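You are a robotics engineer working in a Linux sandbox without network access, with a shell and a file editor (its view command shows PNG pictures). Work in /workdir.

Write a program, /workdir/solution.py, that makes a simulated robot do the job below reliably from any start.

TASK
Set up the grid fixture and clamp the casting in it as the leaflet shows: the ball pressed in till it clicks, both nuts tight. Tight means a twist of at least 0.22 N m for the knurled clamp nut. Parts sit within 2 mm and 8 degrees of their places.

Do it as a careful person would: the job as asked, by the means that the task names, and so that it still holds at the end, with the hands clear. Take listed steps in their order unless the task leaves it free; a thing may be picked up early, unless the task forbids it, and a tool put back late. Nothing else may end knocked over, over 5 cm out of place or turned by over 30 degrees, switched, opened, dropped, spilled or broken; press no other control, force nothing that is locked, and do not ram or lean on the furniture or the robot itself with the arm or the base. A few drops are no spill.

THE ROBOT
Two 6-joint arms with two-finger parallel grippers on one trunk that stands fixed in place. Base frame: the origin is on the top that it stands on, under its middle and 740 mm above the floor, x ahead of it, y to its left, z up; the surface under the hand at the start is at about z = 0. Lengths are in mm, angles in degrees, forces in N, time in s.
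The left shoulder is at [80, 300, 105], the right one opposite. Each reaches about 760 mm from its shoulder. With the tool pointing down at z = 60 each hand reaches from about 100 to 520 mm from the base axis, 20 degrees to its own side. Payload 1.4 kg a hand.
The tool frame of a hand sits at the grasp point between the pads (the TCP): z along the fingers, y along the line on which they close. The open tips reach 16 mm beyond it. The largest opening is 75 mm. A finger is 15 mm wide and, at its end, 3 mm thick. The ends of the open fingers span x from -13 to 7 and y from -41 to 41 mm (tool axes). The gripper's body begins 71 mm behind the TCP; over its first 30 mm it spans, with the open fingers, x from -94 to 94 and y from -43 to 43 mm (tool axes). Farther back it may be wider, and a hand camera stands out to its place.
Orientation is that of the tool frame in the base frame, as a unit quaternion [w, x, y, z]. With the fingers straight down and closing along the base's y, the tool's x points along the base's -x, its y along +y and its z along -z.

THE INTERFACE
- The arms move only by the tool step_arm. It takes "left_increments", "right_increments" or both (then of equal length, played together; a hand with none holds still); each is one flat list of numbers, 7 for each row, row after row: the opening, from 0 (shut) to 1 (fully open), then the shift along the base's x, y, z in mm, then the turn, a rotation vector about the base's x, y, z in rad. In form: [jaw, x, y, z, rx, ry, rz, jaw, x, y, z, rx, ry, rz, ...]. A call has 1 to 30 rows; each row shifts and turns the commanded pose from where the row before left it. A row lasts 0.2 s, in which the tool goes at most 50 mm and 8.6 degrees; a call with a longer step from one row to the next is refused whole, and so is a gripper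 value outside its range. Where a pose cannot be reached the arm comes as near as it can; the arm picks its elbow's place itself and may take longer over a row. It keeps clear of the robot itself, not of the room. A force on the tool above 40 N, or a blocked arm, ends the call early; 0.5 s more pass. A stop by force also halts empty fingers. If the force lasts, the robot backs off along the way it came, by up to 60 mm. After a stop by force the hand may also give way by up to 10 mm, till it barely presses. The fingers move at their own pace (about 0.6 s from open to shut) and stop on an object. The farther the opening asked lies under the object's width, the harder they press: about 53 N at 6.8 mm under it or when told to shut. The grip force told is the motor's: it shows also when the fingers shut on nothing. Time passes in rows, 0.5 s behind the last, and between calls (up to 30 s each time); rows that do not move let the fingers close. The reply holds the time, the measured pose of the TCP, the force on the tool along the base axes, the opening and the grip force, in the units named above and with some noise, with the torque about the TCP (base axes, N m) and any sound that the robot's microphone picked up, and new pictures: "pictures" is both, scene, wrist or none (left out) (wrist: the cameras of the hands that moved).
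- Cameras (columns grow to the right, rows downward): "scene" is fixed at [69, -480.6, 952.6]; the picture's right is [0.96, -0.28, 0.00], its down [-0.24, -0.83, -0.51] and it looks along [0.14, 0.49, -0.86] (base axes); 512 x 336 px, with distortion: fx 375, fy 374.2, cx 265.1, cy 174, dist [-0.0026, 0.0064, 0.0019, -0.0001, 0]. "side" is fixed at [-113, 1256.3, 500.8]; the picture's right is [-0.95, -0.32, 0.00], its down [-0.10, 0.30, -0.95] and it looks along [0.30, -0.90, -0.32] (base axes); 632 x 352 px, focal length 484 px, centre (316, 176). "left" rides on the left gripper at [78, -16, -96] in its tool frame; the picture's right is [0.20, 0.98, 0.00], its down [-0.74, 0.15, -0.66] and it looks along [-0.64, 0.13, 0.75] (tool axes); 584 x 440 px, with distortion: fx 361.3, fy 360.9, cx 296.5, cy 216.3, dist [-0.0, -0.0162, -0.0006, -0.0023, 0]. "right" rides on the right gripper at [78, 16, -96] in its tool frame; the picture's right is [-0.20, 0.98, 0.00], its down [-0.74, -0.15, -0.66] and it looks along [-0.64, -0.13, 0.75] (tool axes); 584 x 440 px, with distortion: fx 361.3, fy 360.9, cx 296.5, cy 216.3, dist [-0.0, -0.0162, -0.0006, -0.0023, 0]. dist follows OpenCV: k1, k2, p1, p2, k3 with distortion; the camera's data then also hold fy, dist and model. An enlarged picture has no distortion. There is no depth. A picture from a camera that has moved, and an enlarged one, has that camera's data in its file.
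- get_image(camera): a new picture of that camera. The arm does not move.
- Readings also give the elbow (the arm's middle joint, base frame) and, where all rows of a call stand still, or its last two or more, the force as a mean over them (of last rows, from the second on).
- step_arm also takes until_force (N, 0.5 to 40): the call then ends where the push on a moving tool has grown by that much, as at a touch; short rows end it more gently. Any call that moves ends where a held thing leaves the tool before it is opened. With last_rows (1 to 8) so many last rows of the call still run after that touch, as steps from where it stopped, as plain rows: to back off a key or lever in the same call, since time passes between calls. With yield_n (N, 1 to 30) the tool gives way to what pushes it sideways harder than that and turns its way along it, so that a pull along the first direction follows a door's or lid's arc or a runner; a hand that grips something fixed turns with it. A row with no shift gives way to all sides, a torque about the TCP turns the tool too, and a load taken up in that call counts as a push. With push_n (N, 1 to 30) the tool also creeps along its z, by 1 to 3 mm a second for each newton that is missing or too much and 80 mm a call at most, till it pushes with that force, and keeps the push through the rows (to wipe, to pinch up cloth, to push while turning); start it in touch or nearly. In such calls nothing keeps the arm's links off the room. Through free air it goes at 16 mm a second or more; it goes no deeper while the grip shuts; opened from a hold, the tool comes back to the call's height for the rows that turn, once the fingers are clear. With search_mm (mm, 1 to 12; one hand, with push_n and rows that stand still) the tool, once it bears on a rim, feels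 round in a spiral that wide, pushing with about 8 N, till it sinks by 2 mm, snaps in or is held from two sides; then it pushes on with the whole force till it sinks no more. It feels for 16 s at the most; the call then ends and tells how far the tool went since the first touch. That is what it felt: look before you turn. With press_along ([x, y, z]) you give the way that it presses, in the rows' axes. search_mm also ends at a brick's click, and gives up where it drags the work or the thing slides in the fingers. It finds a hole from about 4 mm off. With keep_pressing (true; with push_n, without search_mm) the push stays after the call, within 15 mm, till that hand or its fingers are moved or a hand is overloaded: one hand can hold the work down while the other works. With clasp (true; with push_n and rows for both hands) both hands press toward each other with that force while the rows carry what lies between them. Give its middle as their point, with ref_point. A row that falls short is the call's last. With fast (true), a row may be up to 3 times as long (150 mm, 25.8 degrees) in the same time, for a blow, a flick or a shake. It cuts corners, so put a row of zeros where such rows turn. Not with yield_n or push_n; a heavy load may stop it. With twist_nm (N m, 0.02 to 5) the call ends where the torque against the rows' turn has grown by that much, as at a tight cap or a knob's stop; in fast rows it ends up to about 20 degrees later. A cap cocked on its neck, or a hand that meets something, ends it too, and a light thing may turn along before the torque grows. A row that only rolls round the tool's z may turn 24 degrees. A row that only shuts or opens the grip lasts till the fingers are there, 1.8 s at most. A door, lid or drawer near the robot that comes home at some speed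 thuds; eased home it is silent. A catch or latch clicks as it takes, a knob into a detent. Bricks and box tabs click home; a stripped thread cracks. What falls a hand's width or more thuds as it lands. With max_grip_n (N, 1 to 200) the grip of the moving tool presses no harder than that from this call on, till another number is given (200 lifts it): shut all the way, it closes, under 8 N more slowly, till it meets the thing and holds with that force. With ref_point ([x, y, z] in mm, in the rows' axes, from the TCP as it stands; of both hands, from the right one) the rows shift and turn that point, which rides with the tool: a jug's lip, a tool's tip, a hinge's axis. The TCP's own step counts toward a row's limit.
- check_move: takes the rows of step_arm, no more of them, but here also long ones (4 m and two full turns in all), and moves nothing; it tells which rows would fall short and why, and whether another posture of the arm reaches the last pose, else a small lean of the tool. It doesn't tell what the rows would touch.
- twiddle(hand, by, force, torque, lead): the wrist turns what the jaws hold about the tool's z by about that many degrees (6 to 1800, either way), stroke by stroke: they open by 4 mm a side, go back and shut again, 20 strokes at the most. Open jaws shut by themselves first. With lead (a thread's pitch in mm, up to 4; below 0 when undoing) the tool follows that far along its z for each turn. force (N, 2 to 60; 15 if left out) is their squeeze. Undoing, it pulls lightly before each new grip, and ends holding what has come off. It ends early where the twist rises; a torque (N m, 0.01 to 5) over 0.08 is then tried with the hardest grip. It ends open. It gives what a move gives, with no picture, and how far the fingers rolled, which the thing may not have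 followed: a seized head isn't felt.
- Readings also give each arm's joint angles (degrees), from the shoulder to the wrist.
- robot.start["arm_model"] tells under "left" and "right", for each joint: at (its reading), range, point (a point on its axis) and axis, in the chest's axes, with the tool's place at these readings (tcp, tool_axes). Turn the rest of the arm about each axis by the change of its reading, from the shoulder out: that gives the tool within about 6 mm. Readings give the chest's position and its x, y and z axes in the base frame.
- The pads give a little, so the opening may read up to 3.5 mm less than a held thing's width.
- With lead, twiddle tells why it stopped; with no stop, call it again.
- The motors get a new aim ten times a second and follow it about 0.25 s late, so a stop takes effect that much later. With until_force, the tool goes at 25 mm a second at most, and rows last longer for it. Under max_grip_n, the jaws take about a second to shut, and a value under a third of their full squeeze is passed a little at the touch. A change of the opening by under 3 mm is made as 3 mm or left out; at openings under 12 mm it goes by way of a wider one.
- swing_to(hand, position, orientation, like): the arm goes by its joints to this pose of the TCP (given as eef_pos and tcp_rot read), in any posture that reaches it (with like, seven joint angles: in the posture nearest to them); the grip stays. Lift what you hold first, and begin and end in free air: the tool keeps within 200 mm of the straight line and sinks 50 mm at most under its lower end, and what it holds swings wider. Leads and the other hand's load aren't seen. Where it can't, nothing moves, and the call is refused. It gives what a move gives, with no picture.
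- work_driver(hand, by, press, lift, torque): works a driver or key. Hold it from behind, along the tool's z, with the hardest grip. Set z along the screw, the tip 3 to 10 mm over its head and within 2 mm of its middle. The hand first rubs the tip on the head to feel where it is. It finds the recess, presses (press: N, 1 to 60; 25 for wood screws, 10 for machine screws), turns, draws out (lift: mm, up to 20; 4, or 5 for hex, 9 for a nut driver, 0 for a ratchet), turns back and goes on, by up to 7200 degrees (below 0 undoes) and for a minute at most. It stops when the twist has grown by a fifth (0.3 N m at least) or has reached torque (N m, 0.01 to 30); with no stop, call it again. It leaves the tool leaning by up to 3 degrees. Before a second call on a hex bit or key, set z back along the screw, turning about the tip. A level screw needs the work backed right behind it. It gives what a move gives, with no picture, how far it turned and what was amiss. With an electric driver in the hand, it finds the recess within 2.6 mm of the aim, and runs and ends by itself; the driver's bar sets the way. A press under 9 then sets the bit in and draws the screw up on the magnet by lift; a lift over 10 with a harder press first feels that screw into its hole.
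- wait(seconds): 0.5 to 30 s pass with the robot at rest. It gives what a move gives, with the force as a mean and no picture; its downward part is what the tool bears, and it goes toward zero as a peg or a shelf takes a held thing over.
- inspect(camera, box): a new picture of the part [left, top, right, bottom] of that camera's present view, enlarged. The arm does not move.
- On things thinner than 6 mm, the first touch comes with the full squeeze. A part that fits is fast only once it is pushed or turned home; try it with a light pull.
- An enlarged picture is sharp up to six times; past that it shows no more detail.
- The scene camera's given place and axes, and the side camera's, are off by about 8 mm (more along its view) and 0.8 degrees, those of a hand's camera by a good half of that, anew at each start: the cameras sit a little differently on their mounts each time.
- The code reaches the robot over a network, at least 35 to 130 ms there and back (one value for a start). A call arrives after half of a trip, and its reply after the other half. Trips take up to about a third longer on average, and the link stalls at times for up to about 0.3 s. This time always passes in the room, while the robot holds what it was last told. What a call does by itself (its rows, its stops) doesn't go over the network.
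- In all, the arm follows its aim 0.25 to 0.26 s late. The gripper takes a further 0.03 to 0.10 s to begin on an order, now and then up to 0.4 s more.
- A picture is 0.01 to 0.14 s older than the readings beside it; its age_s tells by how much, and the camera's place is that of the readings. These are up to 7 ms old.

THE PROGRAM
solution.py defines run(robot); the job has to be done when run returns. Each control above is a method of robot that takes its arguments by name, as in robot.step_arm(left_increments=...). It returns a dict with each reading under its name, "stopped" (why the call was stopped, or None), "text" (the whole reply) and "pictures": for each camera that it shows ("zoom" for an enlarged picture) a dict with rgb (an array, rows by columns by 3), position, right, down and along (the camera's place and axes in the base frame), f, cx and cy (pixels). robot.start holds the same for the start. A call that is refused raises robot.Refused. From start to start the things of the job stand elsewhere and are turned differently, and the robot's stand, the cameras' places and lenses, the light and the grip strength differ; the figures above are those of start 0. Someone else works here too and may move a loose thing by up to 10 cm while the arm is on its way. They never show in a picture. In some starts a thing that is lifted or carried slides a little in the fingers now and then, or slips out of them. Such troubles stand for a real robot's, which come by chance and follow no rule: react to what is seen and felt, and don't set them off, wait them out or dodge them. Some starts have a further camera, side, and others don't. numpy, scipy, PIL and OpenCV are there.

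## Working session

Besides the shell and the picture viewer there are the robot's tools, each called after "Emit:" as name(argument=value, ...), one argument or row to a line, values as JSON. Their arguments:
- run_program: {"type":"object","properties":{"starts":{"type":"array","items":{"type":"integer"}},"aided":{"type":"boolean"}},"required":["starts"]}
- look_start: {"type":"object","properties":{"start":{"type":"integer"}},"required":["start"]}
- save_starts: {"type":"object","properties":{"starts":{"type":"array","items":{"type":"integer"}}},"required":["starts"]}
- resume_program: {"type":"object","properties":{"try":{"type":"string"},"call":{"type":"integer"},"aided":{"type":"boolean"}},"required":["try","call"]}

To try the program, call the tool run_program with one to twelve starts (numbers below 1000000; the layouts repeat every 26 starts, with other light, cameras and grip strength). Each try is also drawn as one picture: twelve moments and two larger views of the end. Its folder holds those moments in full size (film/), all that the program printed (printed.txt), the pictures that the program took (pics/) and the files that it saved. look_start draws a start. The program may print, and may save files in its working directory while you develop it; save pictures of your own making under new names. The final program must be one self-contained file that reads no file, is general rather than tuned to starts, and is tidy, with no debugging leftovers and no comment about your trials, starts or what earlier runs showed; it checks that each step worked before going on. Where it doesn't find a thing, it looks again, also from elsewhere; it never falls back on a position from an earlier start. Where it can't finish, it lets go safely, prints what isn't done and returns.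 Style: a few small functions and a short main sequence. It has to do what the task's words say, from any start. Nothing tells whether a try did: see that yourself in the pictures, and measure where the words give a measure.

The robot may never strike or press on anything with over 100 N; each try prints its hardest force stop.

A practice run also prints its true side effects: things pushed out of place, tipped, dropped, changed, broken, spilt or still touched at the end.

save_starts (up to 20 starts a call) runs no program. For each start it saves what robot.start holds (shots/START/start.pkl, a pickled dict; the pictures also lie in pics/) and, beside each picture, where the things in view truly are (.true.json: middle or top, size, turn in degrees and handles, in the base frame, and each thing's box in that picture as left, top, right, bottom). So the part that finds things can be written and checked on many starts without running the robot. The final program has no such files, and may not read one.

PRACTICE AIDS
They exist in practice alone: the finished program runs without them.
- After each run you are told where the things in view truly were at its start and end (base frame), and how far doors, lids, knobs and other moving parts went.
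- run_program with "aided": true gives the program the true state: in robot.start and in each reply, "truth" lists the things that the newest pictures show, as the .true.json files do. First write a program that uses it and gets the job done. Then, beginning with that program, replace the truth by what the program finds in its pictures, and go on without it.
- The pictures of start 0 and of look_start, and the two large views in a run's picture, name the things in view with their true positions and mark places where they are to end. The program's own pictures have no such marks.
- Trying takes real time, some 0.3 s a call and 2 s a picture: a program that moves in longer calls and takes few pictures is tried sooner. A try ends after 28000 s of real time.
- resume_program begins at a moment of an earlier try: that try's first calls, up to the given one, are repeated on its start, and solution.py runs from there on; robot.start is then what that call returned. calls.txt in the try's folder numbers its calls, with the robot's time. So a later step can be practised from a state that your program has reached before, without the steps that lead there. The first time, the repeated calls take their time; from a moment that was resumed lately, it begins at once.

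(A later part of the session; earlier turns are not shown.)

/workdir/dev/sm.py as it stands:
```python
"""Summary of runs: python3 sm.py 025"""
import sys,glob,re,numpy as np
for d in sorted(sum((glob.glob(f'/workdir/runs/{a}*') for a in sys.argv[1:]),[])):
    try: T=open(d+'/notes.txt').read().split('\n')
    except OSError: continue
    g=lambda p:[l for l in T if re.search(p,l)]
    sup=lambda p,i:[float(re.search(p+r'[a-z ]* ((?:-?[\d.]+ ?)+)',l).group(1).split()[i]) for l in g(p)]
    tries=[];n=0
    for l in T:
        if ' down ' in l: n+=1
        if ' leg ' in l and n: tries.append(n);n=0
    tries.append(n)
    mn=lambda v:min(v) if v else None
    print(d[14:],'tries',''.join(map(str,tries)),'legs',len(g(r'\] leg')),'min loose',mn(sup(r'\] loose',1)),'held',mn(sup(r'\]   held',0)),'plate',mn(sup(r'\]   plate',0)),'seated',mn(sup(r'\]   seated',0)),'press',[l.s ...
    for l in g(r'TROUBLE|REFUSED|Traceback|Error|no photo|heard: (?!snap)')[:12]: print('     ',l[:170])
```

Emit:
run_program(
  starts=[46,47,48,49,50,51,72,73,74,75,76,77],
)

```text
start 46: the program ran to its end; ended at 2007 s after 837 calls; force stops 0; side effects: none; picture: runs/049_start46/film.png
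truly, at the start (base frame, mm): yellow rest pad middle [158.0, 21.0, 14.0], turned 54.0 degrees; yellow rest pad middle [469.0, -294.0, 14.0], turned -123.0 degrees; yellow rest pad middle [217.0, 106.0, 14.0], turned 41.0 degrees; blue locating pin middle [285.0, 188.0, 21.0], turned 49.0 degrees; blue locating pin middle [115.0, -204.0, 21.0], turned 101.0 degrees; red heel post middle [245.0, -26.0, 22.0], turned -45.0 degrees; red heel post middle [548.0, 46.0, 22.0], turned 68.0 degrees; bearing cover casting middle [418.0, -612.0, 13.0], turned -67.0 degrees; black strap clamp middle [177.0, -307.0, 6.0], turned -126.0 degrees; black strap clamp middle [167.0, -467.0, 6.0], turned -102.0 degrees; green tooling ball middle [448.0, -132.0, 9.0], turned -59.0 degrees; knurled clamp nut middle [389.0, -418.0, 10.0], turned -18.0 degrees; knurled clamp nut middle [235.0, -544.0, 10.0], turned -116.0 degrees; fixture leaflet middle [646.0, -301.0, 133.0], turned -99.0 degrees; locator block middle [330.0, 60.0, 9.0], turned -90.0 degrees
truly, at the end (base frame, mm): yellow rest pad middle [350.0, -295.0, 22.0], turned 44.0 degrees; yellow rest pad middle [320.0, -235.0, 22.0], turned -114.0 degrees; yellow rest pad middle [350.0, -175.0, 22.0], turned 177.0 degrees; blue locating pin middle [380.0, -265.0, 29.0], turned -22.0 degrees; blue locating pin middle [380.0, -205.0, 29.0], turned 90.0 degrees; red heel post middle [350.0, -115.0, 30.0], turned -77.0 degrees; bearing cover casting middle [350.0, -235.0, 49.0], turned -90.0 degrees; black strap clamp middle [350.0, -142.0, 49.0], turned -90.0 degrees; black strap clamp middle [349.0, -329.0, 49.0], turned 91.0 degrees; green tooling ball middle [290.0, -325.0, 32.0], turned 167.0 degrees; knurled clamp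 nut middle [350.0, -145.0, 65.0], turned -26.0 degrees; knurled clamp nut middle [350.0, -325.0, 65.0], turned -115.0 degrees; washer board middle [275.0, 767.0, 8.0], turned -90.0 degrees
The fixture is set up and the casting is clamped.
calls 837 real 2080 cpu 278

start 47: the program ran to its end; ended at 1995 s after 870 calls; force stops 0; side effects: none; picture: runs/049_start47/film.png
truly, at the start (base frame, mm): yellow rest pad middle [229.0, -34.0, 14.0], turned -52.0 degrees; yellow rest pad middle [484.0, -66.0, 14.0], turned 35.0 degrees; yellow rest pad middle [189.0, -129.0, 14.0], turned 137.0 degrees; blue locating pin middle [476.0, -222.0, 21.0], turned -118.0 degrees; blue locating pin middle [471.0, 241.0, 21.0], turned -19.0 degrees; red heel post middle [149.0, 55.0, 22.0], turned 136.0 degrees; red heel post middle [189.0, 208.0, 22.0], turned 30.0 degrees; bearing cover casting middle [469.0, -445.0, 13.0], turned 63.0 degrees; black strap clamp middle [209.0, -261.0, 6.0], turned 80.0 degrees; black strap clamp middle [483.0, -276.0, 6.0], turned 17.0 degrees; green tooling ball middle [366.0, 46.0, 9.0], turned -151.0 degrees; knurled clamp nut middle [357.0, -596.0, 10.0], turned -88.0 degrees; knurled clamp nut middle [105.0, -453.0, 10.0], turned -132.0 degrees; locator block middle [330.0, 160.0, 9.0], turned -90.0 degrees; fixture leaflet middle [671.0, -158.0, 133.0], turned -86.0 degrees
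truly, at the end (base frame, mm): yellow rest pad middle [350.0, -195.0, 22.0], turned -82.0 degrees; yellow rest pad middle [350.0, -75.0, 22.0], turned -164.0 degrees; yellow rest pad middle [320.0, -135.0, 22.0], turned 108.0 degrees; blue locating pin middle [380.0, -165.0, 29.0], turned -108.0 degrees; blue locating pin middle [380.0, -105.0, 29.0], turned -60.0 degrees; red heel post middle [350.0, -15.0, 30.0], turned 117.0 degrees; red heel post middle [350.0, -255.0, 30.0], turned 13.0 degrees; bearing cover casting middle [350.0, -136.0, 49.0], turned -90.0 degrees; black strap clamp middle [349.0, -228.0, 49.0], turned 90.0 degrees; black strap clamp middle [351.0, -42.0, 49.0], turned -90.0 degrees; green tooling ball middle [290.0, -225.0, 32.0], turned -67.0 degrees; knurled clamp nut middle [350.0, -45.0, 65.0], turned -45.0 degrees; knurled clamp nut middle [350.0, -225.0, 65.0], turned -31.0 degrees; washer board middle [275.0, 867.0, 8.0], turned -90.0 degrees
The fixture is set up and the casting is clamped.
calls 870 real 2010 cpu 234

start 48: the program ran to its end; ended at 1919 s after 808 calls; force stops 0; side effects: none; picture: runs/049_start48/film.png
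truly, at the start (base frame, mm): yellow rest pad middle [301.0, 86.0, 14.0], turned 170.0 degrees; yellow rest pad middle [276.0, -172.0, 14.0], turned 43.0 degrees; yellow rest pad middle [199.0, -142.0, 14.0], turned 63.0 degrees; blue locating pin middle [375.0, 103.0, 21.0], turned -22.0 degrees; blue locating pin middle [287.0, 229.0, 21.0], turned -14.0 degrees; red heel post middle [536.0, -83.0, 22.0], turned 49.0 degrees; red heel post middle [334.0, -182.0, 22.0], turned 118.0 degrees; bearing cover casting middle [617.0, -237.0, 13.0], turned 172.0 degrees; black strap clamp middle [518.0, -512.0, 6.0], turned 47.0 degrees; black strap clamp middle [458.0, -321.0, 6.0], turned -135.0 degrees; green tooling ball middle [403.0, -249.0, 9.0], turned -130.0 degrees; knurled clamp nut middle [319.0, -237.0, 10.0], turned 69.0 degrees; knurled clamp nut middle [456.0, -452.0, 10.0], turned -86.0 degrees; locator block middle [191.0, 64.0, 9.0], turned -45.0 degrees; fixture leaflet middle [568.0, 113.0, 133.0], turned -42.0 degrees
truly, at the end (base frame, mm): yellow rest pad middle [456.0, -173.0, 22.0], turned -36.0 degrees; yellow rest pad middle [371.0, -88.0, 22.0], turned -24.0 degrees; yellow rest pad middle [392.0, -152.0, 22.0], turned 38.0 degrees; blue locating pin middle [413.0, -88.0, 29.0], turned -48.0 degrees; blue locating pin middle [456.0, -131.0, 29.0], turned -48.0 degrees; red heel post middle [498.0, -216.0, 30.0], turned -15.0 degrees; red heel post middle [329.0, -46.0, 30.0], turned 74.0 degrees; bearing cover casting middle [414.0, -131.0, 49.0], turned -45.0 degrees; black strap clamp middle [348.0, -65.0, 49.0], turned -45.0 degrees; black strap clamp middle [479.0, -197.0, 49.0], turned 135.0 degrees; green tooling ball middle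 [435.0, -237.0, 32.0], turned -164.0 degrees; knurled clamp nut middle [477.0, -194.0, 65.0], turned 12.0 degrees; knurled clamp nut middle [350.0, -67.0, 65.0], turned -71.0 degrees
The fixture is set up and the casting is clamped.
calls 808 real 2048 cpu 227

start 49: the program ran to its end; ended at 1958 s after 811 calls; force stops 0; side effects: none; picture: runs/049_start49/film.png
truly, at the start (base frame, mm): yellow rest pad middle [171.0, 92.0, 14.0], turned -86.0 degrees; yellow rest pad middle [152.0, -75.0, 14.0], turned 103.0 degrees; yellow rest pad middle [247.0, -138.0, 14.0], turned -41.0 degrees; blue locating pin middle [414.0, 38.0, 21.0], turned -164.0 degrees; blue locating pin middle [315.0, 39.0, 9.0], turned -173.0 degrees; red heel post middle [478.0, -75.0, 22.0], turned -41.0 degrees; red heel post middle [432.0, 76.0, 22.0], turned -172.0 degrees; bearing cover casting middle [504.0, -435.0, 13.0], turned -173.0 degrees; black strap clamp middle [155.0, -226.0, 6.0], turned 99.0 degrees; black strap clamp middle [492.0, -149.0, 6.0], turned -91.0 degrees; green tooling ball middle [225.0, -71.0, 9.0], turned 5.0 degrees; knurled clamp nut middle [307.0, -364.0, 10.0], turned -65.0 degrees; knurled clamp nut middle [352.0, -446.0, 10.0], turned -172.0 degrees; locator block middle [330.0, 161.0, 9.0], turned -90.0 degrees; fixture leaflet middle [646.0, -129.0, 133.0], turned -91.0 degrees
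truly, at the end (base frame, mm): yellow rest pad middle [350.0, -195.0, 22.0], turned -98.0 degrees; yellow rest pad middle [350.0, -75.0, 22.0], turned 87.0 degrees; blue locating pin middle [380.0, -165.0, 29.0], turned 145.0 degrees; blue locating pin middle [380.0, -105.0, 29.0], turned -63.0 degrees; red heel post middle [350.0, -15.0, 30.0], turned 29.0 degrees; red heel post middle [350.0, -255.0, 30.0], turned -30.0 degrees; bearing cover casting middle [350.0, -135.0, 49.0], turned -90.0 degrees; black strap clamp middle [350.0, -42.0, 49.0], turned -89.0 degrees; black strap clamp middle [349.0, -229.0, 49.0], turned 91.0 degrees; green tooling ball middle [290.0, -225.0, 32.0], turned 123.0 degrees; knurled clamp nut middle [350.0, -45.0, 65.0], turned -50.0 degrees; knurled clamp nut middle [350.0, -225.0, 65.0], turned -159.0 degrees; planet gear middle [365.0, 802.0, 12.0], turned -90.0 degrees; washer board middle [275.0, 867.0, 8.0], turned -90.0 degrees
The fixture is set up and the casting is clamped.
calls 811 real 2077 cpu 266

start 50: the program ran to its end; ended at 1923 s after 809 calls; force stops 0; side effects: none; picture: runs/049_start50/film.png
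truly, at the start (base frame, mm): yellow rest pad middle [470.0, 148.0, 14.0], turned -66.0 degrees; yellow rest pad middle [373.0, 127.0, 14.0], turned 100.0 degrees; yellow rest pad middle [202.0, -11.0, 14.0], turned 123.0 degrees; blue locating pin middle [469.0, 222.0, 21.0], turned -69.0 degrees; blue locating pin middle [225.0, 59.0, 21.0], turned -108.0 degrees; red heel post middle [469.0, 26.0, 22.0], turned -155.0 degrees; red heel post middle [188.0, 100.0, 22.0], turned 154.0 degrees; bearing cover casting middle [317.0, -448.0, 13.0], turned -180.0 degrees; black strap clamp middle [187.0, -307.0, 6.0], turned 32.0 degrees; black strap clamp middle [201.0, -104.0, 6.0], turned -36.0 degrees; green tooling ball middle [422.0, 293.0, 9.0], turned -43.0 degrees; knurled clamp nut middle [221.0, -186.0, 10.0], turned -116.0 degrees; knurled clamp nut middle [361.0, -249.0, 10.0], turned -176.0 degrees; locator block middle [330.0, 260.0, 9.0], turned -90.0 degrees; fixture leaflet middle [620.0, 27.0, 133.0], turned -93.0 degrees
truly, at the end (base frame, mm): yellow rest pad middle [350.0, 25.0, 22.0], turned -134.0 degrees; yellow rest pad middle [350.0, -95.0, 22.0], turned 71.0 degrees; yellow rest pad middle [320.0, -35.0, 22.0], turned 103.0 degrees; blue locating pin middle [380.0, -5.0, 29.0], turned -107.0 degrees; blue locating pin middle [380.0, -65.0, 29.0], turned -146.0 degrees; red heel post middle [350.0, -155.0, 30.0], turned -83.0 degrees; red heel post middle [350.0, 85.0, 30.0], turned -84.0 degrees; bearing cover casting middle [350.0, -36.0, 49.0], turned -90.0 degrees; black strap clamp middle [350.0, -129.0, 49.0], turned 90.0 degrees; black strap clamp middle [350.0, 59.0, 49.0], turned -90.0 degrees; green tooling ball middle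 [290.0, -125.0, 32.0], turned -74.0 degrees; knurled clamp nut middle [350.0, -125.0, 65.0], turned -160.0 degrees; knurled clamp nut middle [350.0, 55.0, 65.0], turned 174.0 degrees; locator block middle [330.0, 260.0, 9.0], turned -90.0 degrees
The fixture is set up and the casting is clamped.
calls 809 real 1942 cpu 204

start 51: the program ran to its end; ended at 1607 s after 2238 calls; force stops 0; side effects: none; picture: runs/049_start51/film.png
truly, at the start (base frame, mm): yellow rest pad middle [613.0, 252.0, 14.0], turned -67.0 degrees; yellow rest pad middle [732.0, 377.0, 14.0], turned 144.0 degrees; yellow rest pad middle [542.0, 231.0, 14.0], turned 168.0 degrees; blue locating pin middle [280.0, 378.0, 21.0], turned 15.0 degrees; blue locating pin middle [586.0, 201.0, 21.0], turned -148.0 degrees; red heel post middle [333.0, 350.0, 22.0], turned 71.0 degrees; red heel post middle [329.0, 291.0, 22.0], turned -123.0 degrees; bearing cover casting middle [212.0, -114.0, 13.0], turned -177.0 degrees; black strap clamp middle [202.0, 319.0, 6.0], turned -136.0 degrees; black strap clamp middle [4.0, 165.0, 6.0], turned -43.0 degrees; green tooling ball middle [425.0, 69.0, 9.0], turned -92.0 degrees; knurled clamp nut middle [100.0, -16.0, 10.0], turned 126.0 degrees; knurled clamp nut middle [182.0, 143.0, 10.0], turned 101.0 degrees; locator block middle [559.0, 375.0, 9.0], turned -135.0 degrees; fixture leaflet middle [622.0, 15.0, 133.0], turned -131.0 degrees
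truly, at the end (base frame, mm): yellow rest pad middle [407.0, 194.0, 22.0], turned -33.0 degrees; yellow rest pad middle [322.0, 110.0, 22.0], turned 168.0 degrees; yellow rest pad middle [343.0, 173.0, 22.0], turned 142.0 degrees; blue locating pin middle [364.0, 110.0, 29.0], turned -33.0 degrees; blue locating pin middle [406.0, 152.0, 29.0], turned -145.0 degrees; red heel post middle [279.0, 67.0, 30.0], turned -46.0 degrees; red heel post middle [449.0, 237.0, 30.0], turned -129.0 degrees; bearing cover casting middle [363.0, 152.0, 49.0], turned -135.0 degrees; black strap clamp middle [430.0, 218.0, 49.0], turned -135.0 degrees; black strap clamp middle [4.0, 165.0, 6.0], turned -43.0 degrees; green tooling ball middle [258.0, 131.0, 32.0], turned 133.0 degrees; knurled clamp nut middle [100.0, -16.0, 10.0], turned 126.0 degrees; knurled clamp nut middle [182.0, 143.0, 10.0], turned 101.0 degrees
Stopped: the strap clamp can't be gripped where it lies. Not done: strap clamp, clamp nut
calls 2238 real 2308 cpu 476

start 72: the program ran to its end; ended at 1790 s after 747 calls; force stops 0; side effects: none; picture: runs/049_start72/film.png
truly, at the start (base frame, mm): yellow rest pad middle [158.0, 21.0, 14.0], turned 54.0 degrees; yellow rest pad middle [469.0, -294.0, 14.0], turned -123.0 degrees; yellow rest pad middle [217.0, 106.0, 14.0], turned 41.0 degrees; blue locating pin middle [285.0, 188.0, 21.0], turned 49.0 degrees; blue locating pin middle [115.0, -204.0, 21.0], turned 101.0 degrees; red heel post middle [245.0, -26.0, 22.0], turned -45.0 degrees; red heel post middle [548.0, 46.0, 22.0], turned 68.0 degrees; bearing cover casting middle [418.0, -612.0, 13.0], turned -67.0 degrees; black strap clamp middle [177.0, -307.0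, 6.0], turned -126.0 degrees; black strap clamp middle [167.0, -467.0, 6.0], turned -102.0 degrees; green tooling ball middle [448.0, -132.0, 9.0], turned -59.0 degrees; knurled clamp nut middle [389.0, -418.0, 10.0], turned -18.0 degrees; knurled clamp nut middle [235.0, -544.0, 10.0], turned -116.0 degrees; fixture leaflet middle [646.0, -301.0, 133.0], turned -99.0 degrees; locator block middle [330.0, 60.0, 9.0], turned -90.0 degrees; planet gear middle [365.0, 702.0, 12.0], turned -90.0 degrees
truly, at the end (base frame, mm): yellow rest pad middle [350.0, -295.0, 22.0], turned 44.0 degrees; yellow rest pad middle [320.0, -235.0, 22.0], turned -104.0 degrees; yellow rest pad middle [350.0, -175.0, 22.0], turned -111.0 degrees; blue locating pin middle [380.0, -265.0, 29.0], turned -21.0 degrees; red heel post middle [350.0, -115.0, 30.0], turned -76.0 degrees; red heel post middle [350.0, -355.0, 30.0], turned 87.0 degrees; bearing cover casting middle [350.0, -235.0, 49.0], turned -90.0 degrees; black strap clamp middle [350.0, -142.0, 50.0], turned -90.0 degrees; black strap clamp middle [349.0, -329.0, 49.0], turned 90.0 degrees; green tooling ball middle [290.0, -325.0, 32.0], turned 166.0 degrees; knurled clamp nut middle [350.0, -145.0, 66.0], turned -93.0 degrees; knurled clamp nut middle [350.0, -325.0, 65.0], turned -112.0 degrees; washer board middle [275.0, 767.0, 8.0], turned -90.0 degrees; planet gear middle [365.0, 702.0, 12.0], turned -90.0 degrees; planet gear middle [365.0, 777.0, 12.0], turned -90.0 degrees
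The fixture is set up and the casting is clamped.
calls 747 real 1786 cpu 190

start 73: the program ran to its end; ended at 1893 s after 806 calls; force stops 0; side effects: none; picture: runs/049_start73/film.png
truly, at the start (base frame, mm): yellow rest pad middle [229.0, -34.0, 14.0], turned -52.0 degrees; yellow rest pad middle [484.0, -66.0, 14.0], turned 35.0 degrees; yellow rest pad middle [189.0, -129.0, 14.0], turned 137.0 degrees; blue locating pin middle [476.0, -222.0, 21.0], turned -118.0 degrees; blue locating pin middle [471.0, 241.0, 21.0], turned -19.0 degrees; red heel post middle [149.0, 55.0, 22.0], turned 136.0 degrees; red heel post middle [189.0, 208.0, 22.0], turned 30.0 degrees; bearing cover casting middle [469.0, -445.0, 13.0], turned 63.0 degrees; black strap clamp middle [209.0, -261.0, 6.0], turned 80.0 degrees; black strap clamp middle [483.0, -276.0, 6.0], turned 17.0 degrees; green tooling ball middle [366.0, 46.0, 9.0], turned -151.0 degrees; knurled clamp nut middle [357.0, -596.0, 10.0], turned -88.0 degrees; knurled clamp nut middle [105.0, -453.0, 10.0], turned -132.0 degrees; locator block middle [330.0, 160.0, 9.0], turned -90.0 degrees; fixture leaflet middle [671.0, -158.0, 133.0], turned -86.0 degrees
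truly, at the end (base frame, mm): yellow rest pad middle [320.0, -135.0, 22.0], turned -101.0 degrees; yellow rest pad middle [350.0, -195.0, 22.0], turned 96.0 degrees; yellow rest pad middle [350.0, -75.0, 22.0], turned -165.0 degrees; blue locating pin middle [380.0, -105.0, 29.0], turned -99.0 degrees; blue locating pin middle [380.0, -165.0, 29.0], turned -71.0 degrees; red heel post middle [350.0, -15.0, 30.0], turned 118.0 degrees; red heel post middle [350.0, -255.0, 30.0], turned 12.0 degrees; bearing cover casting middle [350.0, -136.0, 49.0], turned -89.0 degrees; black strap clamp middle [350.0, -42.0, 49.0], turned -89.0 degrees; black strap clamp middle [349.0, -229.0, 49.0], turned 90.0 degrees; green tooling ball middle [290.0, -225.0, 32.0], turned -88.0 degrees; knurled clamp nut middle [350.0, -45.0, 65.0], turned -41.0 degrees; knurled clamp nut middle [350.0, -225.0, 65.0], turned -42.0 degrees; washer board middle [275.0, 867.0, 8.0], turned -90.0 degrees
The fixture is set up and the casting is clamped.
calls 806 real 1902 cpu 212

start 74: the program ran to its end; ended at 1945 s after 813 calls; force stops 0; side effects: none; picture: runs/049_start74/film.png
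truly, at the start (base frame, mm): yellow rest pad middle [301.0, 86.0, 14.0], turned 170.0 degrees; yellow rest pad middle [276.0, -172.0, 14.0], turned 43.0 degrees; yellow rest pad middle [199.0, -142.0, 14.0], turned 63.0 degrees; blue locating pin middle [375.0, 103.0, 21.0], turned -22.0 degrees; blue locating pin middle [287.0, 229.0, 21.0], turned -14.0 degrees; red heel post middle [536.0, -83.0, 22.0], turned 49.0 degrees; red heel post middle [334.0, -182.0, 22.0], turned 118.0 degrees; bearing cover casting middle [617.0, -237.0, 13.0], turned 172.0 degrees; black strap clamp middle [518.0, -512.0, 6.0], turned 47.0 degrees; black strap clamp middle [458.0, -321.0, 6.0], turned -135.0 degrees; green tooling ball middle [403.0, -249.0, 9.0], turned -130.0 degrees; knurled clamp nut middle [319.0, -237.0, 10.0], turned 69.0 degrees; knurled clamp nut middle [456.0, -452.0, 10.0], turned -86.0 degrees; locator block middle [191.0, 64.0, 9.0], turned -45.0 degrees; fixture leaflet middle [568.0, 113.0, 133.0], turned -42.0 degrees
truly, at the end (base frame, mm): yellow rest pad middle [456.0, -173.0, 22.0], turned -36.0 degrees; yellow rest pad middle [371.0, -88.0, 22.0], turned -23.0 degrees; yellow rest pad middle [392.0, -152.0, 22.0], turned 38.0 degrees; blue locating pin middle [414.0, -88.0, 29.0], turned -49.0 degrees; blue locating pin middle [456.0, -131.0, 29.0], turned -49.0 degrees; red heel post middle [498.0, -216.0, 30.0], turned -15.0 degrees; red heel post middle [329.0, -46.0, 30.0], turned 74.0 degrees; bearing cover casting middle [413.0, -130.0, 49.0], turned -46.0 degrees; black strap clamp middle [347.0, -65.0, 49.0], turned -45.0 degrees; black strap clamp middle [479.0, -197.0, 49.0], turned 135.0 degrees; green tooling ball middle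 [435.0, -237.0, 32.0], turned -121.0 degrees; knurled clamp nut middle [477.0, -194.0, 65.0], turned 19.0 degrees; knurled clamp nut middle [350.0, -67.0, 65.0], turned -75.0 degrees
The fixture is set up and the casting is clamped.
calls 813 real 2061 cpu 229

start 75: the program ran to its end; ended at 2161 s after 877 calls; force stops 0; side effects: none; picture: runs/049_start75/film.png
truly, at the start (base frame, mm): yellow rest pad middle [171.0, 92.0, 14.0], turned -86.0 degrees; yellow rest pad middle [152.0, -75.0, 14.0], turned 103.0 degrees; yellow rest pad middle [247.0, -138.0, 14.0], turned -41.0 degrees; blue locating pin middle [414.0, 38.0, 21.0], turned -164.0 degrees; blue locating pin middle [315.0, 39.0, 9.0], turned -173.0 degrees; red heel post middle [478.0, -75.0, 22.0], turned -41.0 degrees; red heel post middle [432.0, 76.0, 22.0], turned -172.0 degrees; bearing cover casting middle [504.0, -435.0, 13.0], turned -173.0 degrees; black strap clamp middle [155.0, -226.0, 6.0], turned 99.0 degrees; black strap clamp middle [492.0, -149.0, 6.0], turned -91.0 degrees; green tooling ball middle [225.0, -71.0, 9.0], turned 5.0 degrees; knurled clamp nut middle [307.0, -364.0, 10.0], turned -65.0 degrees; knurled clamp nut middle [352.0, -446.0, 10.0], turned -172.0 degrees; locator block middle [330.0, 161.0, 9.0], turned -90.0 degrees; fixture leaflet middle [646.0, -129.0, 133.0], turned -91.0 degrees
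truly, at the end (base frame, mm): yellow rest pad middle [320.0, -135.0, 22.0], turned -77.0 degrees; yellow rest pad middle [350.0, -195.0, 22.0], turned 151.0 degrees; yellow rest pad middle [350.0, -75.0, 22.0], turned 67.0 degrees; blue locating pin middle [380.0, -105.0, 29.0], turned -65.0 degrees; red heel post middle [350.0, -15.0, 30.0], turned 28.0 degrees; red heel post middle [350.0, -255.0, 30.0], turned -43.0 degrees; bearing cover casting middle [350.0, -135.0, 49.0], turned -91.0 degrees; black strap clamp middle [351.0, -42.0, 49.0], turned -89.0 degrees; black strap clamp middle [350.0, -229.0, 49.0], turned 91.0 degrees; green tooling ball middle [290.0, -225.0, 32.0], turned 97.0 degrees; knurled clamp nut middle [350.0, -45.0, 65.0], turned -45.0 degrees; knurled clamp nut middle [350.0, -225.0, 65.0], turned -162.0 degrees
The fixture is set up and the casting is clamped.
calls 877 real 2196 cpu 307

start 76: the program ran to its end; ended at 1907 s after 821 calls; force stops 0; side effects: none; picture: runs/049_start76/film.png
truly, at the start (base frame, mm): yellow rest pad middle [470.0, 148.0, 14.0], turned -66.0 degrees; yellow rest pad middle [373.0, 127.0, 14.0], turned 100.0 degrees; yellow rest pad middle [202.0, -11.0, 14.0], turned 123.0 degrees; blue locating pin middle [469.0, 222.0, 21.0], turned -69.0 degrees; blue locating pin middle [225.0, 59.0, 21.0], turned -108.0 degrees; red heel post middle [469.0, 26.0, 22.0], turned -155.0 degrees; red heel post middle [188.0, 100.0, 22.0], turned 154.0 degrees; bearing cover casting middle [317.0, -448.0, 13.0], turned -180.0 degrees; black strap clamp middle [187.0, -307.0, 6.0], turned 32.0 degrees; black strap clamp middle [201.0, -104.0, 6.0], turned -36.0 degrees; green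 tooling ball middle [422.0, 293.0, 9.0], turned -43.0 degrees; knurled clamp nut middle [221.0, -186.0, 10.0], turned -116.0 degrees; knurled clamp nut middle [361.0, -249.0, 10.0], turned -176.0 degrees; locator block middle [330.0, 260.0, 9.0], turned -90.0 degrees; fixture leaflet middle [620.0, 27.0, 133.0], turned -93.0 degrees
truly, at the end (base frame, mm): yellow rest pad middle [350.0, 25.0, 22.0], turned -124.0 degrees; yellow rest pad middle [320.0, -35.0, 22.0], turned 104.0 degrees; blue locating pin middle [380.0, -5.0, 29.0], turned -106.0 degrees; blue locating pin middle [380.0, -65.0, 29.0], turned -146.0 degrees; red heel post middle [350.0, 85.0, 30.0], turned -84.0 degrees; bearing cover casting middle [350.0, -35.0, 49.0], turned -91.0 degrees; black strap clamp middle [350.0, -129.0, 49.0], turned 90.0 degrees; black strap clamp middle [350.0, 59.0, 49.0], turned -90.0 degrees; green tooling ball middle [290.0, -125.0, 32.0], turned -78.0 degrees; knurled clamp nut middle [350.0, 55.0, 65.0], turned -105.0 degrees; knurled clamp nut middle [350.0, -125.0, 65.0], turned 176.0 degrees; locator block middle [330.0, 260.0, 9.0], turned -90.0 degrees
The fixture is set up and the casting is clamped.
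calls 821 real 1969 cpu 241

start 77: the program ran to its end; ended at 1513 s after 1871 calls; force stops 0; side effects: none; picture: runs/049_start77/film.png
truly, at the start (base frame, mm): yellow rest pad middle [613.0, 252.0, 14.0], turned -67.0 degrees; yellow rest pad middle [732.0, 377.0, 14.0], turned 144.0 degrees; yellow rest pad middle [542.0, 231.0, 14.0], turned 168.0 degrees; blue locating pin middle [280.0, 378.0, 21.0], turned 15.0 degrees; blue locating pin middle [586.0, 201.0, 21.0], turned -148.0 degrees; red heel post middle [333.0, 350.0, 22.0], turned 71.0 degrees; red heel post middle [329.0, 291.0, 22.0], turned -123.0 degrees; bearing cover casting middle [212.0, -114.0, 13.0], turned -177.0 degrees; black strap clamp middle [202.0, 319.0, 6.0], turned -136.0 degrees; black strap clamp middle [4.0, 165.0, 6.0], turned -43.0 degrees; green tooling ball middle [425.0, 69.0, 9.0], turned -92.0 degrees; knurled clamp nut middle [100.0, -16.0, 10.0], turned 126.0 degrees; knurled clamp nut middle [182.0, 143.0, 10.0], turned 101.0 degrees; locator block middle [559.0, 375.0, 9.0], turned -135.0 degrees; fixture leaflet middle [622.0, 15.0, 133.0], turned -131.0 degrees
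truly, at the end (base frame, mm): yellow rest pad middle [407.0, 194.0, 22.0], turned -33.0 degrees; yellow rest pad middle [322.0, 109.0, 22.0], turned 168.0 degrees; yellow rest pad middle [343.0, 173.0, 22.0], turned 151.0 degrees; blue locating pin middle [364.0, 110.0, 29.0], turned -41.0 degrees; blue locating pin middle [406.0, 152.0, 29.0], turned -144.0 degrees; red heel post middle [279.0, 67.0, 30.0], turned -46.0 degrees; red heel post middle [449.0, 237.0, 30.0], turned -129.0 degrees; bearing cover casting middle [364.0, 152.0, 49.0], turned -135.0 degrees; black strap clamp middle [298.0, 86.0, 49.0], turned 45.0 degrees; black strap clamp middle [4.0, 165.0, 6.0], turned -43.0 degrees; green tooling ball middle [258.0, 131.0, 32.0], turned 115.0 degrees; knurled clamp nut middle [100.0, -16.0, 10.0], turned 126.0 degrees; knurled clamp nut middle [182.0, 143.0, 10.0], turned 101.0 degrees
Stopped: the strap clamp can't be gripped where it lies. Not done: strap clamp, clamp nut
calls 1871 real 2137 cpu 432
```

```bash
cd /workdir/dev; export OMP_NUM_THREADS=1 OPENBLAS_NUM_THREADS=1; python3 sm.py 049 | cut -c1-200 | uniq -f2 | head -50; grep -v check_move ../runs/049_start72/notes.txt | awk '/leg casting/{p=1} p' | grep -v "  plate" | cut -c1-170 | head -80
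```

```text
049_start46 tries 5111211111111 legs 20 min loose 0.0 held 0.53 plate 0.96 seated 0.67 press ['15.0'] stock 13
      [203 0] TROUBLE the rest pad is no longer where it was
      [363 886] TROUBLE the right arm: stopped in row 5 (right hand): the arm was blocked (arm near the robot's body); the commanded pose is now the measured one
049_start47 tries 1111111111111 legs 15 min loose 0.57 held 0.65 plate 0.93 seated 0.72 press ['17.5'] stock 12
049_start48 tries 1111111121311 legs 15 min loose 0.55 held 0.56 plate 0.92 seated 0.6 press ['15.0'] stock 13
      [305 696] TROUBLE the right arm: the fingers missed the tooling ball
049_start49 tries 1111111311111 legs 16 min loose 0.62 held 0.54 plate 0.8 seated 0.57 press ['15.0'] stock 13
049_start50 tries 2111111113111 legs 16 min loose 0.65 held 0.54 plate 0.87 seated 0.69 press ['15.0'] stock 13
      [436 1027] TROUBLE the right arm: stopped in row 4 (right hand): the held thing left the tool; the commanded pose is now the measured one
049_start51 tries 1151111311 legs 12 min loose 0.55 held 0.57 plate 0.88 seated 0.63 press ['15.0'] stock 12
      [614 0] TROUBLE the strap clamp can't be gripped where it lies
049_start72 tries 1111111111111 legs 14 min loose 0.48 held 0.53 plate 0.95 seated 0.64 press ['15.0'] stock 12
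049_start73 tries 1111311111111 legs 16 min loose 0.0 held 0.59 plate 0.95 seated 0.71 press ['12.5'] stock 13
      [157 0] TROUBLE the rest pad is no longer where it was
049_start74 tries 2111111111111 legs 16 min loose 0.06 held 0.47 plate 0.86 seated 0.63 press ['17.5'] stock 13
      [366 0] TROUBLE the casting is no longer where it was
049_start75 tries 1111111311111 legs 18 min loose 0.6 held 0.56 plate 0.88 seated 0.14 press ['15.0'] stock 13
      [159 284] TROUBLE the right arm: stopped in row 6 (right hand): the held thing left the tool; the commanded pose is now the measured one
049_start76 tries 1111111111111 legs 17 min loose 0.37 held 0.5 plate 0.95 seated 0.65 press ['15.0'] stock 13
      [444 1004] TROUBLE the right arm: stopped in row 5 (right hand): the held thing left the tool; the commanded pose is now the measured one
049_start77 tries 1111111121 legs 13 min loose 0.56 held 0.52 plate 0.89 seated 0.67 press ['17.5'] stock 12
      [443 1002] TROUBLE the left arm: stopped in row 4 (left hand): the held thing left the tool; the commanded pose is now the measured one
      [615 0] TROUBLE the strap clamp can't be gripped where it lies
[394 884] leg casting 21.0 right from [ 415.67 -620.22   16.39] 1 tilt 25 to [ 354.41 -241.19   36.  ] 1 tilt 25 span 44
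[399 0] loose casting 0 0.58 [ 1.23  0.1   0.14 -0.03  0.04  0.41]
[400 898]   at grip 62 [ 1.    1.15  1.9  -0.17 -0.08  0.07] [-1.7  2.2  0.7]
[409 0]   held 0.53 308 [ 0.37  0.36 -2.42  0.64  1.15  0.2 ]
[413 935]   over [-0.26 -0.04  0.36  0.1   0.07  0.16]
[414 941]   down [-2.19  0.4   4.2  -0.1   0.37  0.02] [-1.8 -0.2 -5.8]
[415 944]   home [-0.43 -0.22  0.45 -0.08 -0.27 -0.26] [ 2.2  1.6 -3.3]
[419 0]   seated casting 0.86 272 [ 0.66  1.6  -1.47 -0.75  0.13  0.17] [0.86 0.86 0.61 0.12]
[419 0] leg strap clamp 18.0 right from [ 169.76 -463.99    8.3 ] 1 tilt 0 to [ 352.83 -331.18   43.  ] 1 tilt 0 span 24
[425 0] loose strap clamp 0.88 0.89 [-1.03 -1.8  -1.2  -0.02  0.02  0.01]
[426 966]   at grip 52 [-0.11  0.26  0.68 -0.06  0.25 -0.31] [ 0.9 -0.5 -0.2]
[433 0]   held 0.64 125 [ 0.06  0.43  0.77  0.33 -0.27 -0.22]
[437 996]   over [ 0.93  0.33  0.12 -0.17 -0.09  0.09]
[438 1001]   down [-0.36  2.11 10.72  0.6   0.41  0.12] [-0.4 -0.7 -2.1]
[439 1005]   home [-0.42  0.38 -1.02  0.08 -0.35 -0.08] [-1.  -1.2 -2.1]
[440 1009]   pushed [-0.24 -1.01 -1.21  0.08 -0.36 -0.13] [-0.3  0.2 -1.3]
[444 0]   seated strap clamp 0.91 220 [ 0.02  0.38 -0.88 -0.29 -0.35 -0.21] [0.91 0.91 0.88 0.38]
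[445 0] leg strap clamp 32.0 right from [ 184.33 -304.5     6.64] 1 tilt 5 to [ 355.99 -151.21   43.  ] 1 tilt 5 span 24
[451 0] loose strap clamp 0.82 0.84 [-0.2  -0.48 -0.22 -0.02  0.01 -0.23]
[453 1027]   at grip 51 [-0.2   0.74  0.64 -0.29 -0.14 -0.25] [-0.7  0.1  0. ]
[459 0]   held 0.56 119 [-0.61  0.76 -0.64  0.18  0.46  1.  ]
[463 1053]   over [ 0.    0.05 -0.06  0.04  0.14  0.1 ]
[464 1058]   down [-0.8   1.13  9.65  0.25  0.32 -0.08] [-1.3 -1.3 -2.7]
[465 1062]   home [-0.2   0.56  0.65 -0.11 -0.47 -0.27] [ 1.7  2.1 -0.7]
[466 1066]   pushed [-0.52  0.58  0.36 -0.44 -0.78 -0.02] [-1.9 -0.1 -1.3]
[470 0]   seated strap clamp 0.89 184 [ 0.61 -0.62  0.55  0.55 -0.15 -0.25] [0.89 0.89 0.89 0.35]
[470 0] leg clamp nut 17.0 right from [ 233.18 -547.87   13.99] 1 tilt 0 to [ 352.83 -331.18   62.  ] 1 tilt 0 span 32
[475 0] loose clamp nut 0.82 0.79 [-0.09 -2.11  0.6   0.01  0.   -0.  ]
[476 1091]   at grip 50 [ 1.43  0.74  1.02 -0.09 -0.21  0.04] [-1.1  2.3 -0.8]
[483 0]   held 0.94 215 [-0.36  0.27 -0.14  0.83  0.09 -0.75]
[487 1117]   over [-0.2   0.04  0.34  0.12  0.1   0.04]
[488 1122]   down [ 0.32 -0.13  0.35 -0.27 -0.1  -0.07] [-1.5  0.3  2.4]
[489 1126]   home [ 0.29 -0.65  0.65 -0.13 -0.22 -0.1 ] [ 1.9 -1.   0.5]
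[493 0]   seated clamp nut 0.87 234 [-0.01 -0.26  0.78 -0.2  -0.12 -0.  ] [0.87 0.87 0.86 0.18]
[493 0] stroke right 40 0.0
[498 0]   seated clamp nut 0.92 256 [ 0.47 -0.    1.34 -0.21  0.12 -0.  ] [0.92 0.92 0.92 0.19]
[507 0]   seated clamp nut 0.83 224 [ 0.59  0.12  0.43  0.08 -0.14 -0.  ] [0.83 0.82 0.83 0.24]
[515 0]   seated clamp nut 0.88 243 [ 0.51  0.15 -0.25  0.09 -0.04 -0.  ] [0.88 0.87 0.88 0.24]
[523 0]   seated clamp nut 0.87 237 [ 0.6   0.13 -0.88  0.02 -0.19 -0.  ] [0.87 0.89 0.3  0.23]
[531 0]   seated clamp nut 0.87 239 [ 0.54  0.15 -1.6   0.08 -0.12 -0.  ] [0.87 0.86 0.19 0.23]
[539 0]   seated clamp nut 0.87 238 [ 0.52  0.17 -2.23  0.16 -0.02 -0.  ] [0.87 0.88 0.26 0.19]
[547 0]   seated clamp nut 0.84 228 [ 0.54  0.16 -2.9   0.15 -0.03  0.  ] [0.84 0.84 0.27 0.15]
[555 0]   seated clamp nut 0.88 242 [ 0.5   0.16 -3.62  0.12  0.03  0.  ] [0.88 0.88 0.22 0.21]
[563 0]   seated clamp nut 0.85 232 [ 0.56  0.15 -4.28  0.08 -0.1   0.  ] [0.85 0.86 0.24 0.15]
[571 0]   seated clamp nut 0.86 236 [ 0.65  0.15 -4.84  0.03 -0.14  0.  ] [0.86 0.85 0.23 0.18]
[579 0]   seated clamp nut 0.85 232 [ 0.68  0.17 -5.52  0.1  -0.2   0.  ] [0.85 0.31 0.23 0.18]
[581 1388]     firm 3 0.05 [ 0.19  0.41 -0.58  0.45 -0.55  0.96] 30.7
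[582 1389]     firm 6 0.05 [ 0.12  0.43 -0.56 -0.01 -0.63  1.06] 30.7
[583 1391]     firm 9 0.07 [ 0.08 -0.29 -0.59 -0.45 -0.45  1.5 ] 30.7
[584 1392]     firm 12 0.06 [-0.13 -0.33 -0.55 -0.41 -0.51  1.35] 30.7
[585 1394]     firm 15 0.12 [-0.59 -0.5  -0.58 -0.4  -0.22  1.08] 30.7
[586 1396]     firm 18 0.09 [-0.36 -0.49 -0.63 -0.49 -0.43  1.34] 30.7
[587 1397]     firm 21 0.05 [-0.55 -0.16 -0.68 -0.55 -0.02  1.37] 30.7
[588 1399]     firm 24 0.1 [-0.42  0.14 -0.64 -0.58 -0.18  1.36] 30.7
[589 1400]     firm 27 0.08 [-0.4   0.05 -0.59 -0.61  0.44  1.38] 30.7
[590 1402]     firm 30 0.08 [ 0.26 -0.06 -0.93 -0.21  1.14  1.43] 30.7
[591 1403]     firm 33 0.05 [ 0.13 -0.65 -1.05 -0.03  1.05  1.31] 30.7
[592 1405]     firm 36 0.04 [-0.12 -0.77 -0.87  0.28  1.15  1.32] 30.7
[593 1406]     firm 39 0.1 [-0.14 -0.71 -0.96  0.15  0.98  1.48] 30.7
[598 0]   seated clamp nut 0.86 236 [ 0.7   0.15 -6.14  0.03 -0.21  0.  ] [0.86 0.21 0.22 0.21]
[600 1422]     firm 3 0.11 [ 0.5   0.02  1.09  0.23 -0.63  0.73] 30.7
[601 1424]     firm 6 0.15 [ 0.27 -0.84  1.11  0.14 -0.74  1.44] 30.7
[602 1425]     firm 7 0.12 [ 0.29 -0.58  1.11 -0.16 -0.73  1.63] 30.7
[603 1426]     firm 8 0.16 [ 0.42 -0.2   1.1  -0.44 -0.7   2.21] 30.7
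[604 1427]     firm 9 0.2 [ 0.41 -0.2   1.09 -0.44 -0.65  2.87] 30.7
[605 1428]     firm 10 0.26 [ 0.19  0.04  1.07 -0.73 -0.48  2.9 ] 31.1
[606 1430]     firm 11 0.24 [ 0.36  0.02  1.08 -0.56 -0.46  2.77] 30.7
[607 1431]     firm 12 0.33 [ 0.22 -0.06  0.99 -0.66 -0.45  3.57] 31.1
[608 1432]     firm 13 0.36 [ 0.29 -0.06  1.01 -0.64 -0.38  4.01] 31.1
[609 1433]     firm 14 0.43 [ 0.14 -0.15  1.04 -0.69 -0.46  4.28] 31.1
[613 0]   seated clamp nut 0.9 252 [ 0.48  0.14 -6.57 -0.02 -0.19  0.  ] [0.9  0.21 0.22 0.17]
[615 1443]     firm 1 0.48 [ 0.43 -0.82  0.48  0.09 -0.26  3.35] 30.3
[619 0]   seated clamp nut 0.89 244 [ 0.57  0.1  -6.47 -0.04 -0.26  0.  ] [0.89 0.2  0.22 0.17]
[620 1450] leg clamp nut 17.0 right from [ 389.89 -425.9    13.76] 1 tilt 5 to [ 355.99 -151.21   62.  ] 1 tilt 5 span 32
[625 0] loose clamp nut 0.76 0.86 [ 0.56 -0.6   0.6  -0.   -0.   -0.  ]
[626 1468]   at grip 50 [ 0.55  0.69  1.8  -0.12 -0.08 -0.25] [ 1.8  0.4 -0.1]
[633 0]   held 0.92 211 [-0.38  0.37 -0.22  0.4  -0.3  -0.28]
[637 1494]   over [ 0.35  0.39  0.5   0.18 -0.05  0.15]
[638 1499]   down [ 0.1  -0.63  0.52  0.27 -0.38  0.17] [3.2 1.7 4.2]
[639 1503]   home [-0.32  0.22  0.69 -0.03 -0.2   0.03] [1.1 0.4 0.6]
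```

```bash
cd /workdir/dev; for s in 51 77; do grep -v check_move ../runs/049_start$s/notes.txt | awk '/leg strap/{p=1} p' | grep -v "  plate" | cut -c1-170 | head -24; grep check_move ../runs/049_start$s/notes.txt | tail -200 | cut -d' ' -f3- | sed 's/[0-9]\+/N/g' | cut -c1-250 | sort | uniq -c | sort -rn | head -5; done
```

```text
[452 0] leg strap clamp 23.0 left from [221.22 320.76   6.16] 1 tilt 15 to [439.96 206.18  43.  ] 1 tilt 15 span 24
[457 0] loose strap clamp 0.92 0.89 [ 0.07 -0.19  0.42  0.04 -0.01  0.3 ]
[459 1059]   at grip 51 [-1.06 -0.62  0.37 -0.08  0.24 -0.04] [-0.7  0.   0. ]
[465 0]   held 0.88 174 [-0.63  0.3   0.06  0.41 -0.78 -0.02]
[469 1084]   over [ 0.08  0.92 -1.37 -0.06  0.33 -0.14]
[470 1090]   down [-0.15 -0.23 11.68  0.3   0.12  0.21] [ 2.  -0.4 -0.4]
[471 1093]   home [ 0.44 -0.42 -0.02 -0.01 -0.55 -0.08] [-0.7  0.  -1.7]
[472 1097]   pushed [ 0.65  1.1  -0.01  0.23 -0.51  0.18] [-4.9  0.7 -2.1]
[476 0]   seated strap clamp 0.83 201 [ 0.2   0.04 -0.76 -0.7   0.44  0.12] [0.83 0.83 0.4  0.31]
[614 0] TROUBLE the strap clamp can't be gripped where it lies
[759 0] TROUBLE the strap clamp can't be gripped where it lies
[931 0] TROUBLE the strap clamp can't be gripped where it lies
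[1090 0] TROUBLE the strap clamp can't be gripped where it lies
[1265 0] TROUBLE the strap clamp can't be gripped where it lies
[1455 0] TROUBLE the strap clamp can't be gripped where it lies
[1633 0] TROUBLE the strap clamp can't be gripped where it lies
[1821 0] TROUBLE the strap clamp can't be gripped where it lies
[2023 0] TROUBLE the strap clamp can't be gripped where it lies
[2238 0] TROUBLE the strap clamp can't be gripped where it lies
     73   > check_move None ["left hand would fall short: row N, N, N, N, N, N (row N: the arm would meet the robot's body; short by N.N mm and N.N degrees; no clear posture reaches the last pose from here)"]
     61   > check_move None ["left hand would fall short: row N, N, N, N, N (row N: the arm would meet the robot's body; short by N.N mm and N.N degrees; no clear posture reaches the last pose from here)"]
     41   > check_move None ["left hand would fall short: row N, N, N, N (row N: the arm would meet the robot's body; short by N.N mm and N.N degrees; no clear posture reaches the last pose from here)"]
      7   > check_move None ["left hand would fall short: row N, N, N (row N: the arm would meet the robot's body; short by N.N mm and N.N degrees; no clear posture reaches the last pose from here)"]
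      6   > check_move None ["left hand would fall short: row N, N, N, N (row N: the arm would meet the robot's body; short by N.N mm and N.N degrees; no clear posture reaches the last pose from here; it does with the tool turned by [N.N, -N.N, -N.N] degrees
[434 0] leg strap clamp 22.0 left from [219.5  319.83   6.65] 1 tilt 15 to [440.05 206.26  43.  ] 1 tilt 15 span 24
[439 0] loose strap clamp 0.92 0.92 [ 1.87 -0.2   0.4   0.03 -0.02 -0.19]
[441 999]   at grip 52 [ 0.22 -0.64 -0.53  0.01  0.42 -0.38] [-0.8  0.8  0.1]
[443 1002]   > step_arm stopped in row 4 (left hand): the held thing left the tool; the commanded pose is now the measured one ['stopped in row 4 (left hand): the held th
[443 1002] TROUBLE the left arm: stopped in row 4 (left hand): the held thing left the tool; the commanded pose is now the measured one
[456 0] leg strap clamp 24.0 left from [217.53 322.38   6.62] 1 tilt 5 to [309.7   82.13  43.  ] 1 tilt 5 span 24
[461 0] loose strap clamp 0.86 0.88 [ 1.71 -0.22  0.17  0.02 -0.01 -0.08]
[463 1047]   at grip 52 [ 0.8  -0.25  0.51  0.02 -0.21 -0.09] [0.7 0.3 1. ]
[469 0]   held 0.6 116 [ 0.08  0.21 -0.28 -0.21  0.17  0.09]
[471 1066]   over [-0.07  0.07 -0.14 -0.04  0.02 -0.16]
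[472 1071]   down [ 1.07  1.68 10.7   0.8  -0.04  0.1 ] [-0.9 -0.6 -2.1]
[473 1075]   home [ 0.02 -0.68 -0.33 -0.04 -0.13  0.09] [ 1.3 -0.4  0.2]
[474 1079]   pushed [-0.09 -0.31 -0.43 -0.11  0.11  0.11] [-0.4  0.  -1.5]
[478 0]   seated strap clamp 0.91 210 [-0.02  0.52 -0.83  0.28 -0.2   0.22] [0.91 0.91 0.88 0.34]
[615 0] TROUBLE the strap clamp can't be gripped where it lies
[762 0] TROUBLE the strap clamp can't be gripped where it lies
[914 0] TROUBLE the strap clamp can't be gripped where it lies
[1067 0] TROUBLE the strap clamp can't be gripped where it lies
[1223 0] TROUBLE the strap clamp can't be gripped where it lies
[1382 0] TROUBLE the strap clamp can't be gripped where it lies
[1545 0] TROUBLE the strap clamp can't be gripped where it lies
[1705 0] TROUBLE the strap clamp can't be gripped where it lies
[1871 0] TROUBLE the strap clamp can't be gripped where it lies
     64   > check_move None ["left hand would fall short: row N, N, N, N, N (row N: the arm would meet the robot's body; short by N.N mm and N.N degrees; no clear posture reaches the last pose from here)"]
     34   > check_move None ["left hand would fall short: row N, N, N, N (row N: the arm would meet the robot's body; short by N.N mm and N.N degrees; no clear posture reaches the last pose from here)"]
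     30   > check_move None ["left hand would fall short: row N, N, N, N, N, N (row N: the arm would meet the robot's body; short by N.N mm and N.N degrees; no clear posture reaches the last pose from here)"]
     17   > check_move None ["left hand would fall short: row N, N, N (row N: the arm would meet the robot's body; short by N.N mm and N.N degrees; no clear posture reaches the last pose from here)"]
     14   > check_move None ["left hand would fall short: row N, N, N, N, N (row N: the arm would meet the robot's body; short by N.N mm and N.N degrees; no clear posture reaches the last pose from here; it does with the tool turned by [N.N, -N.N, -N.N] degr
```

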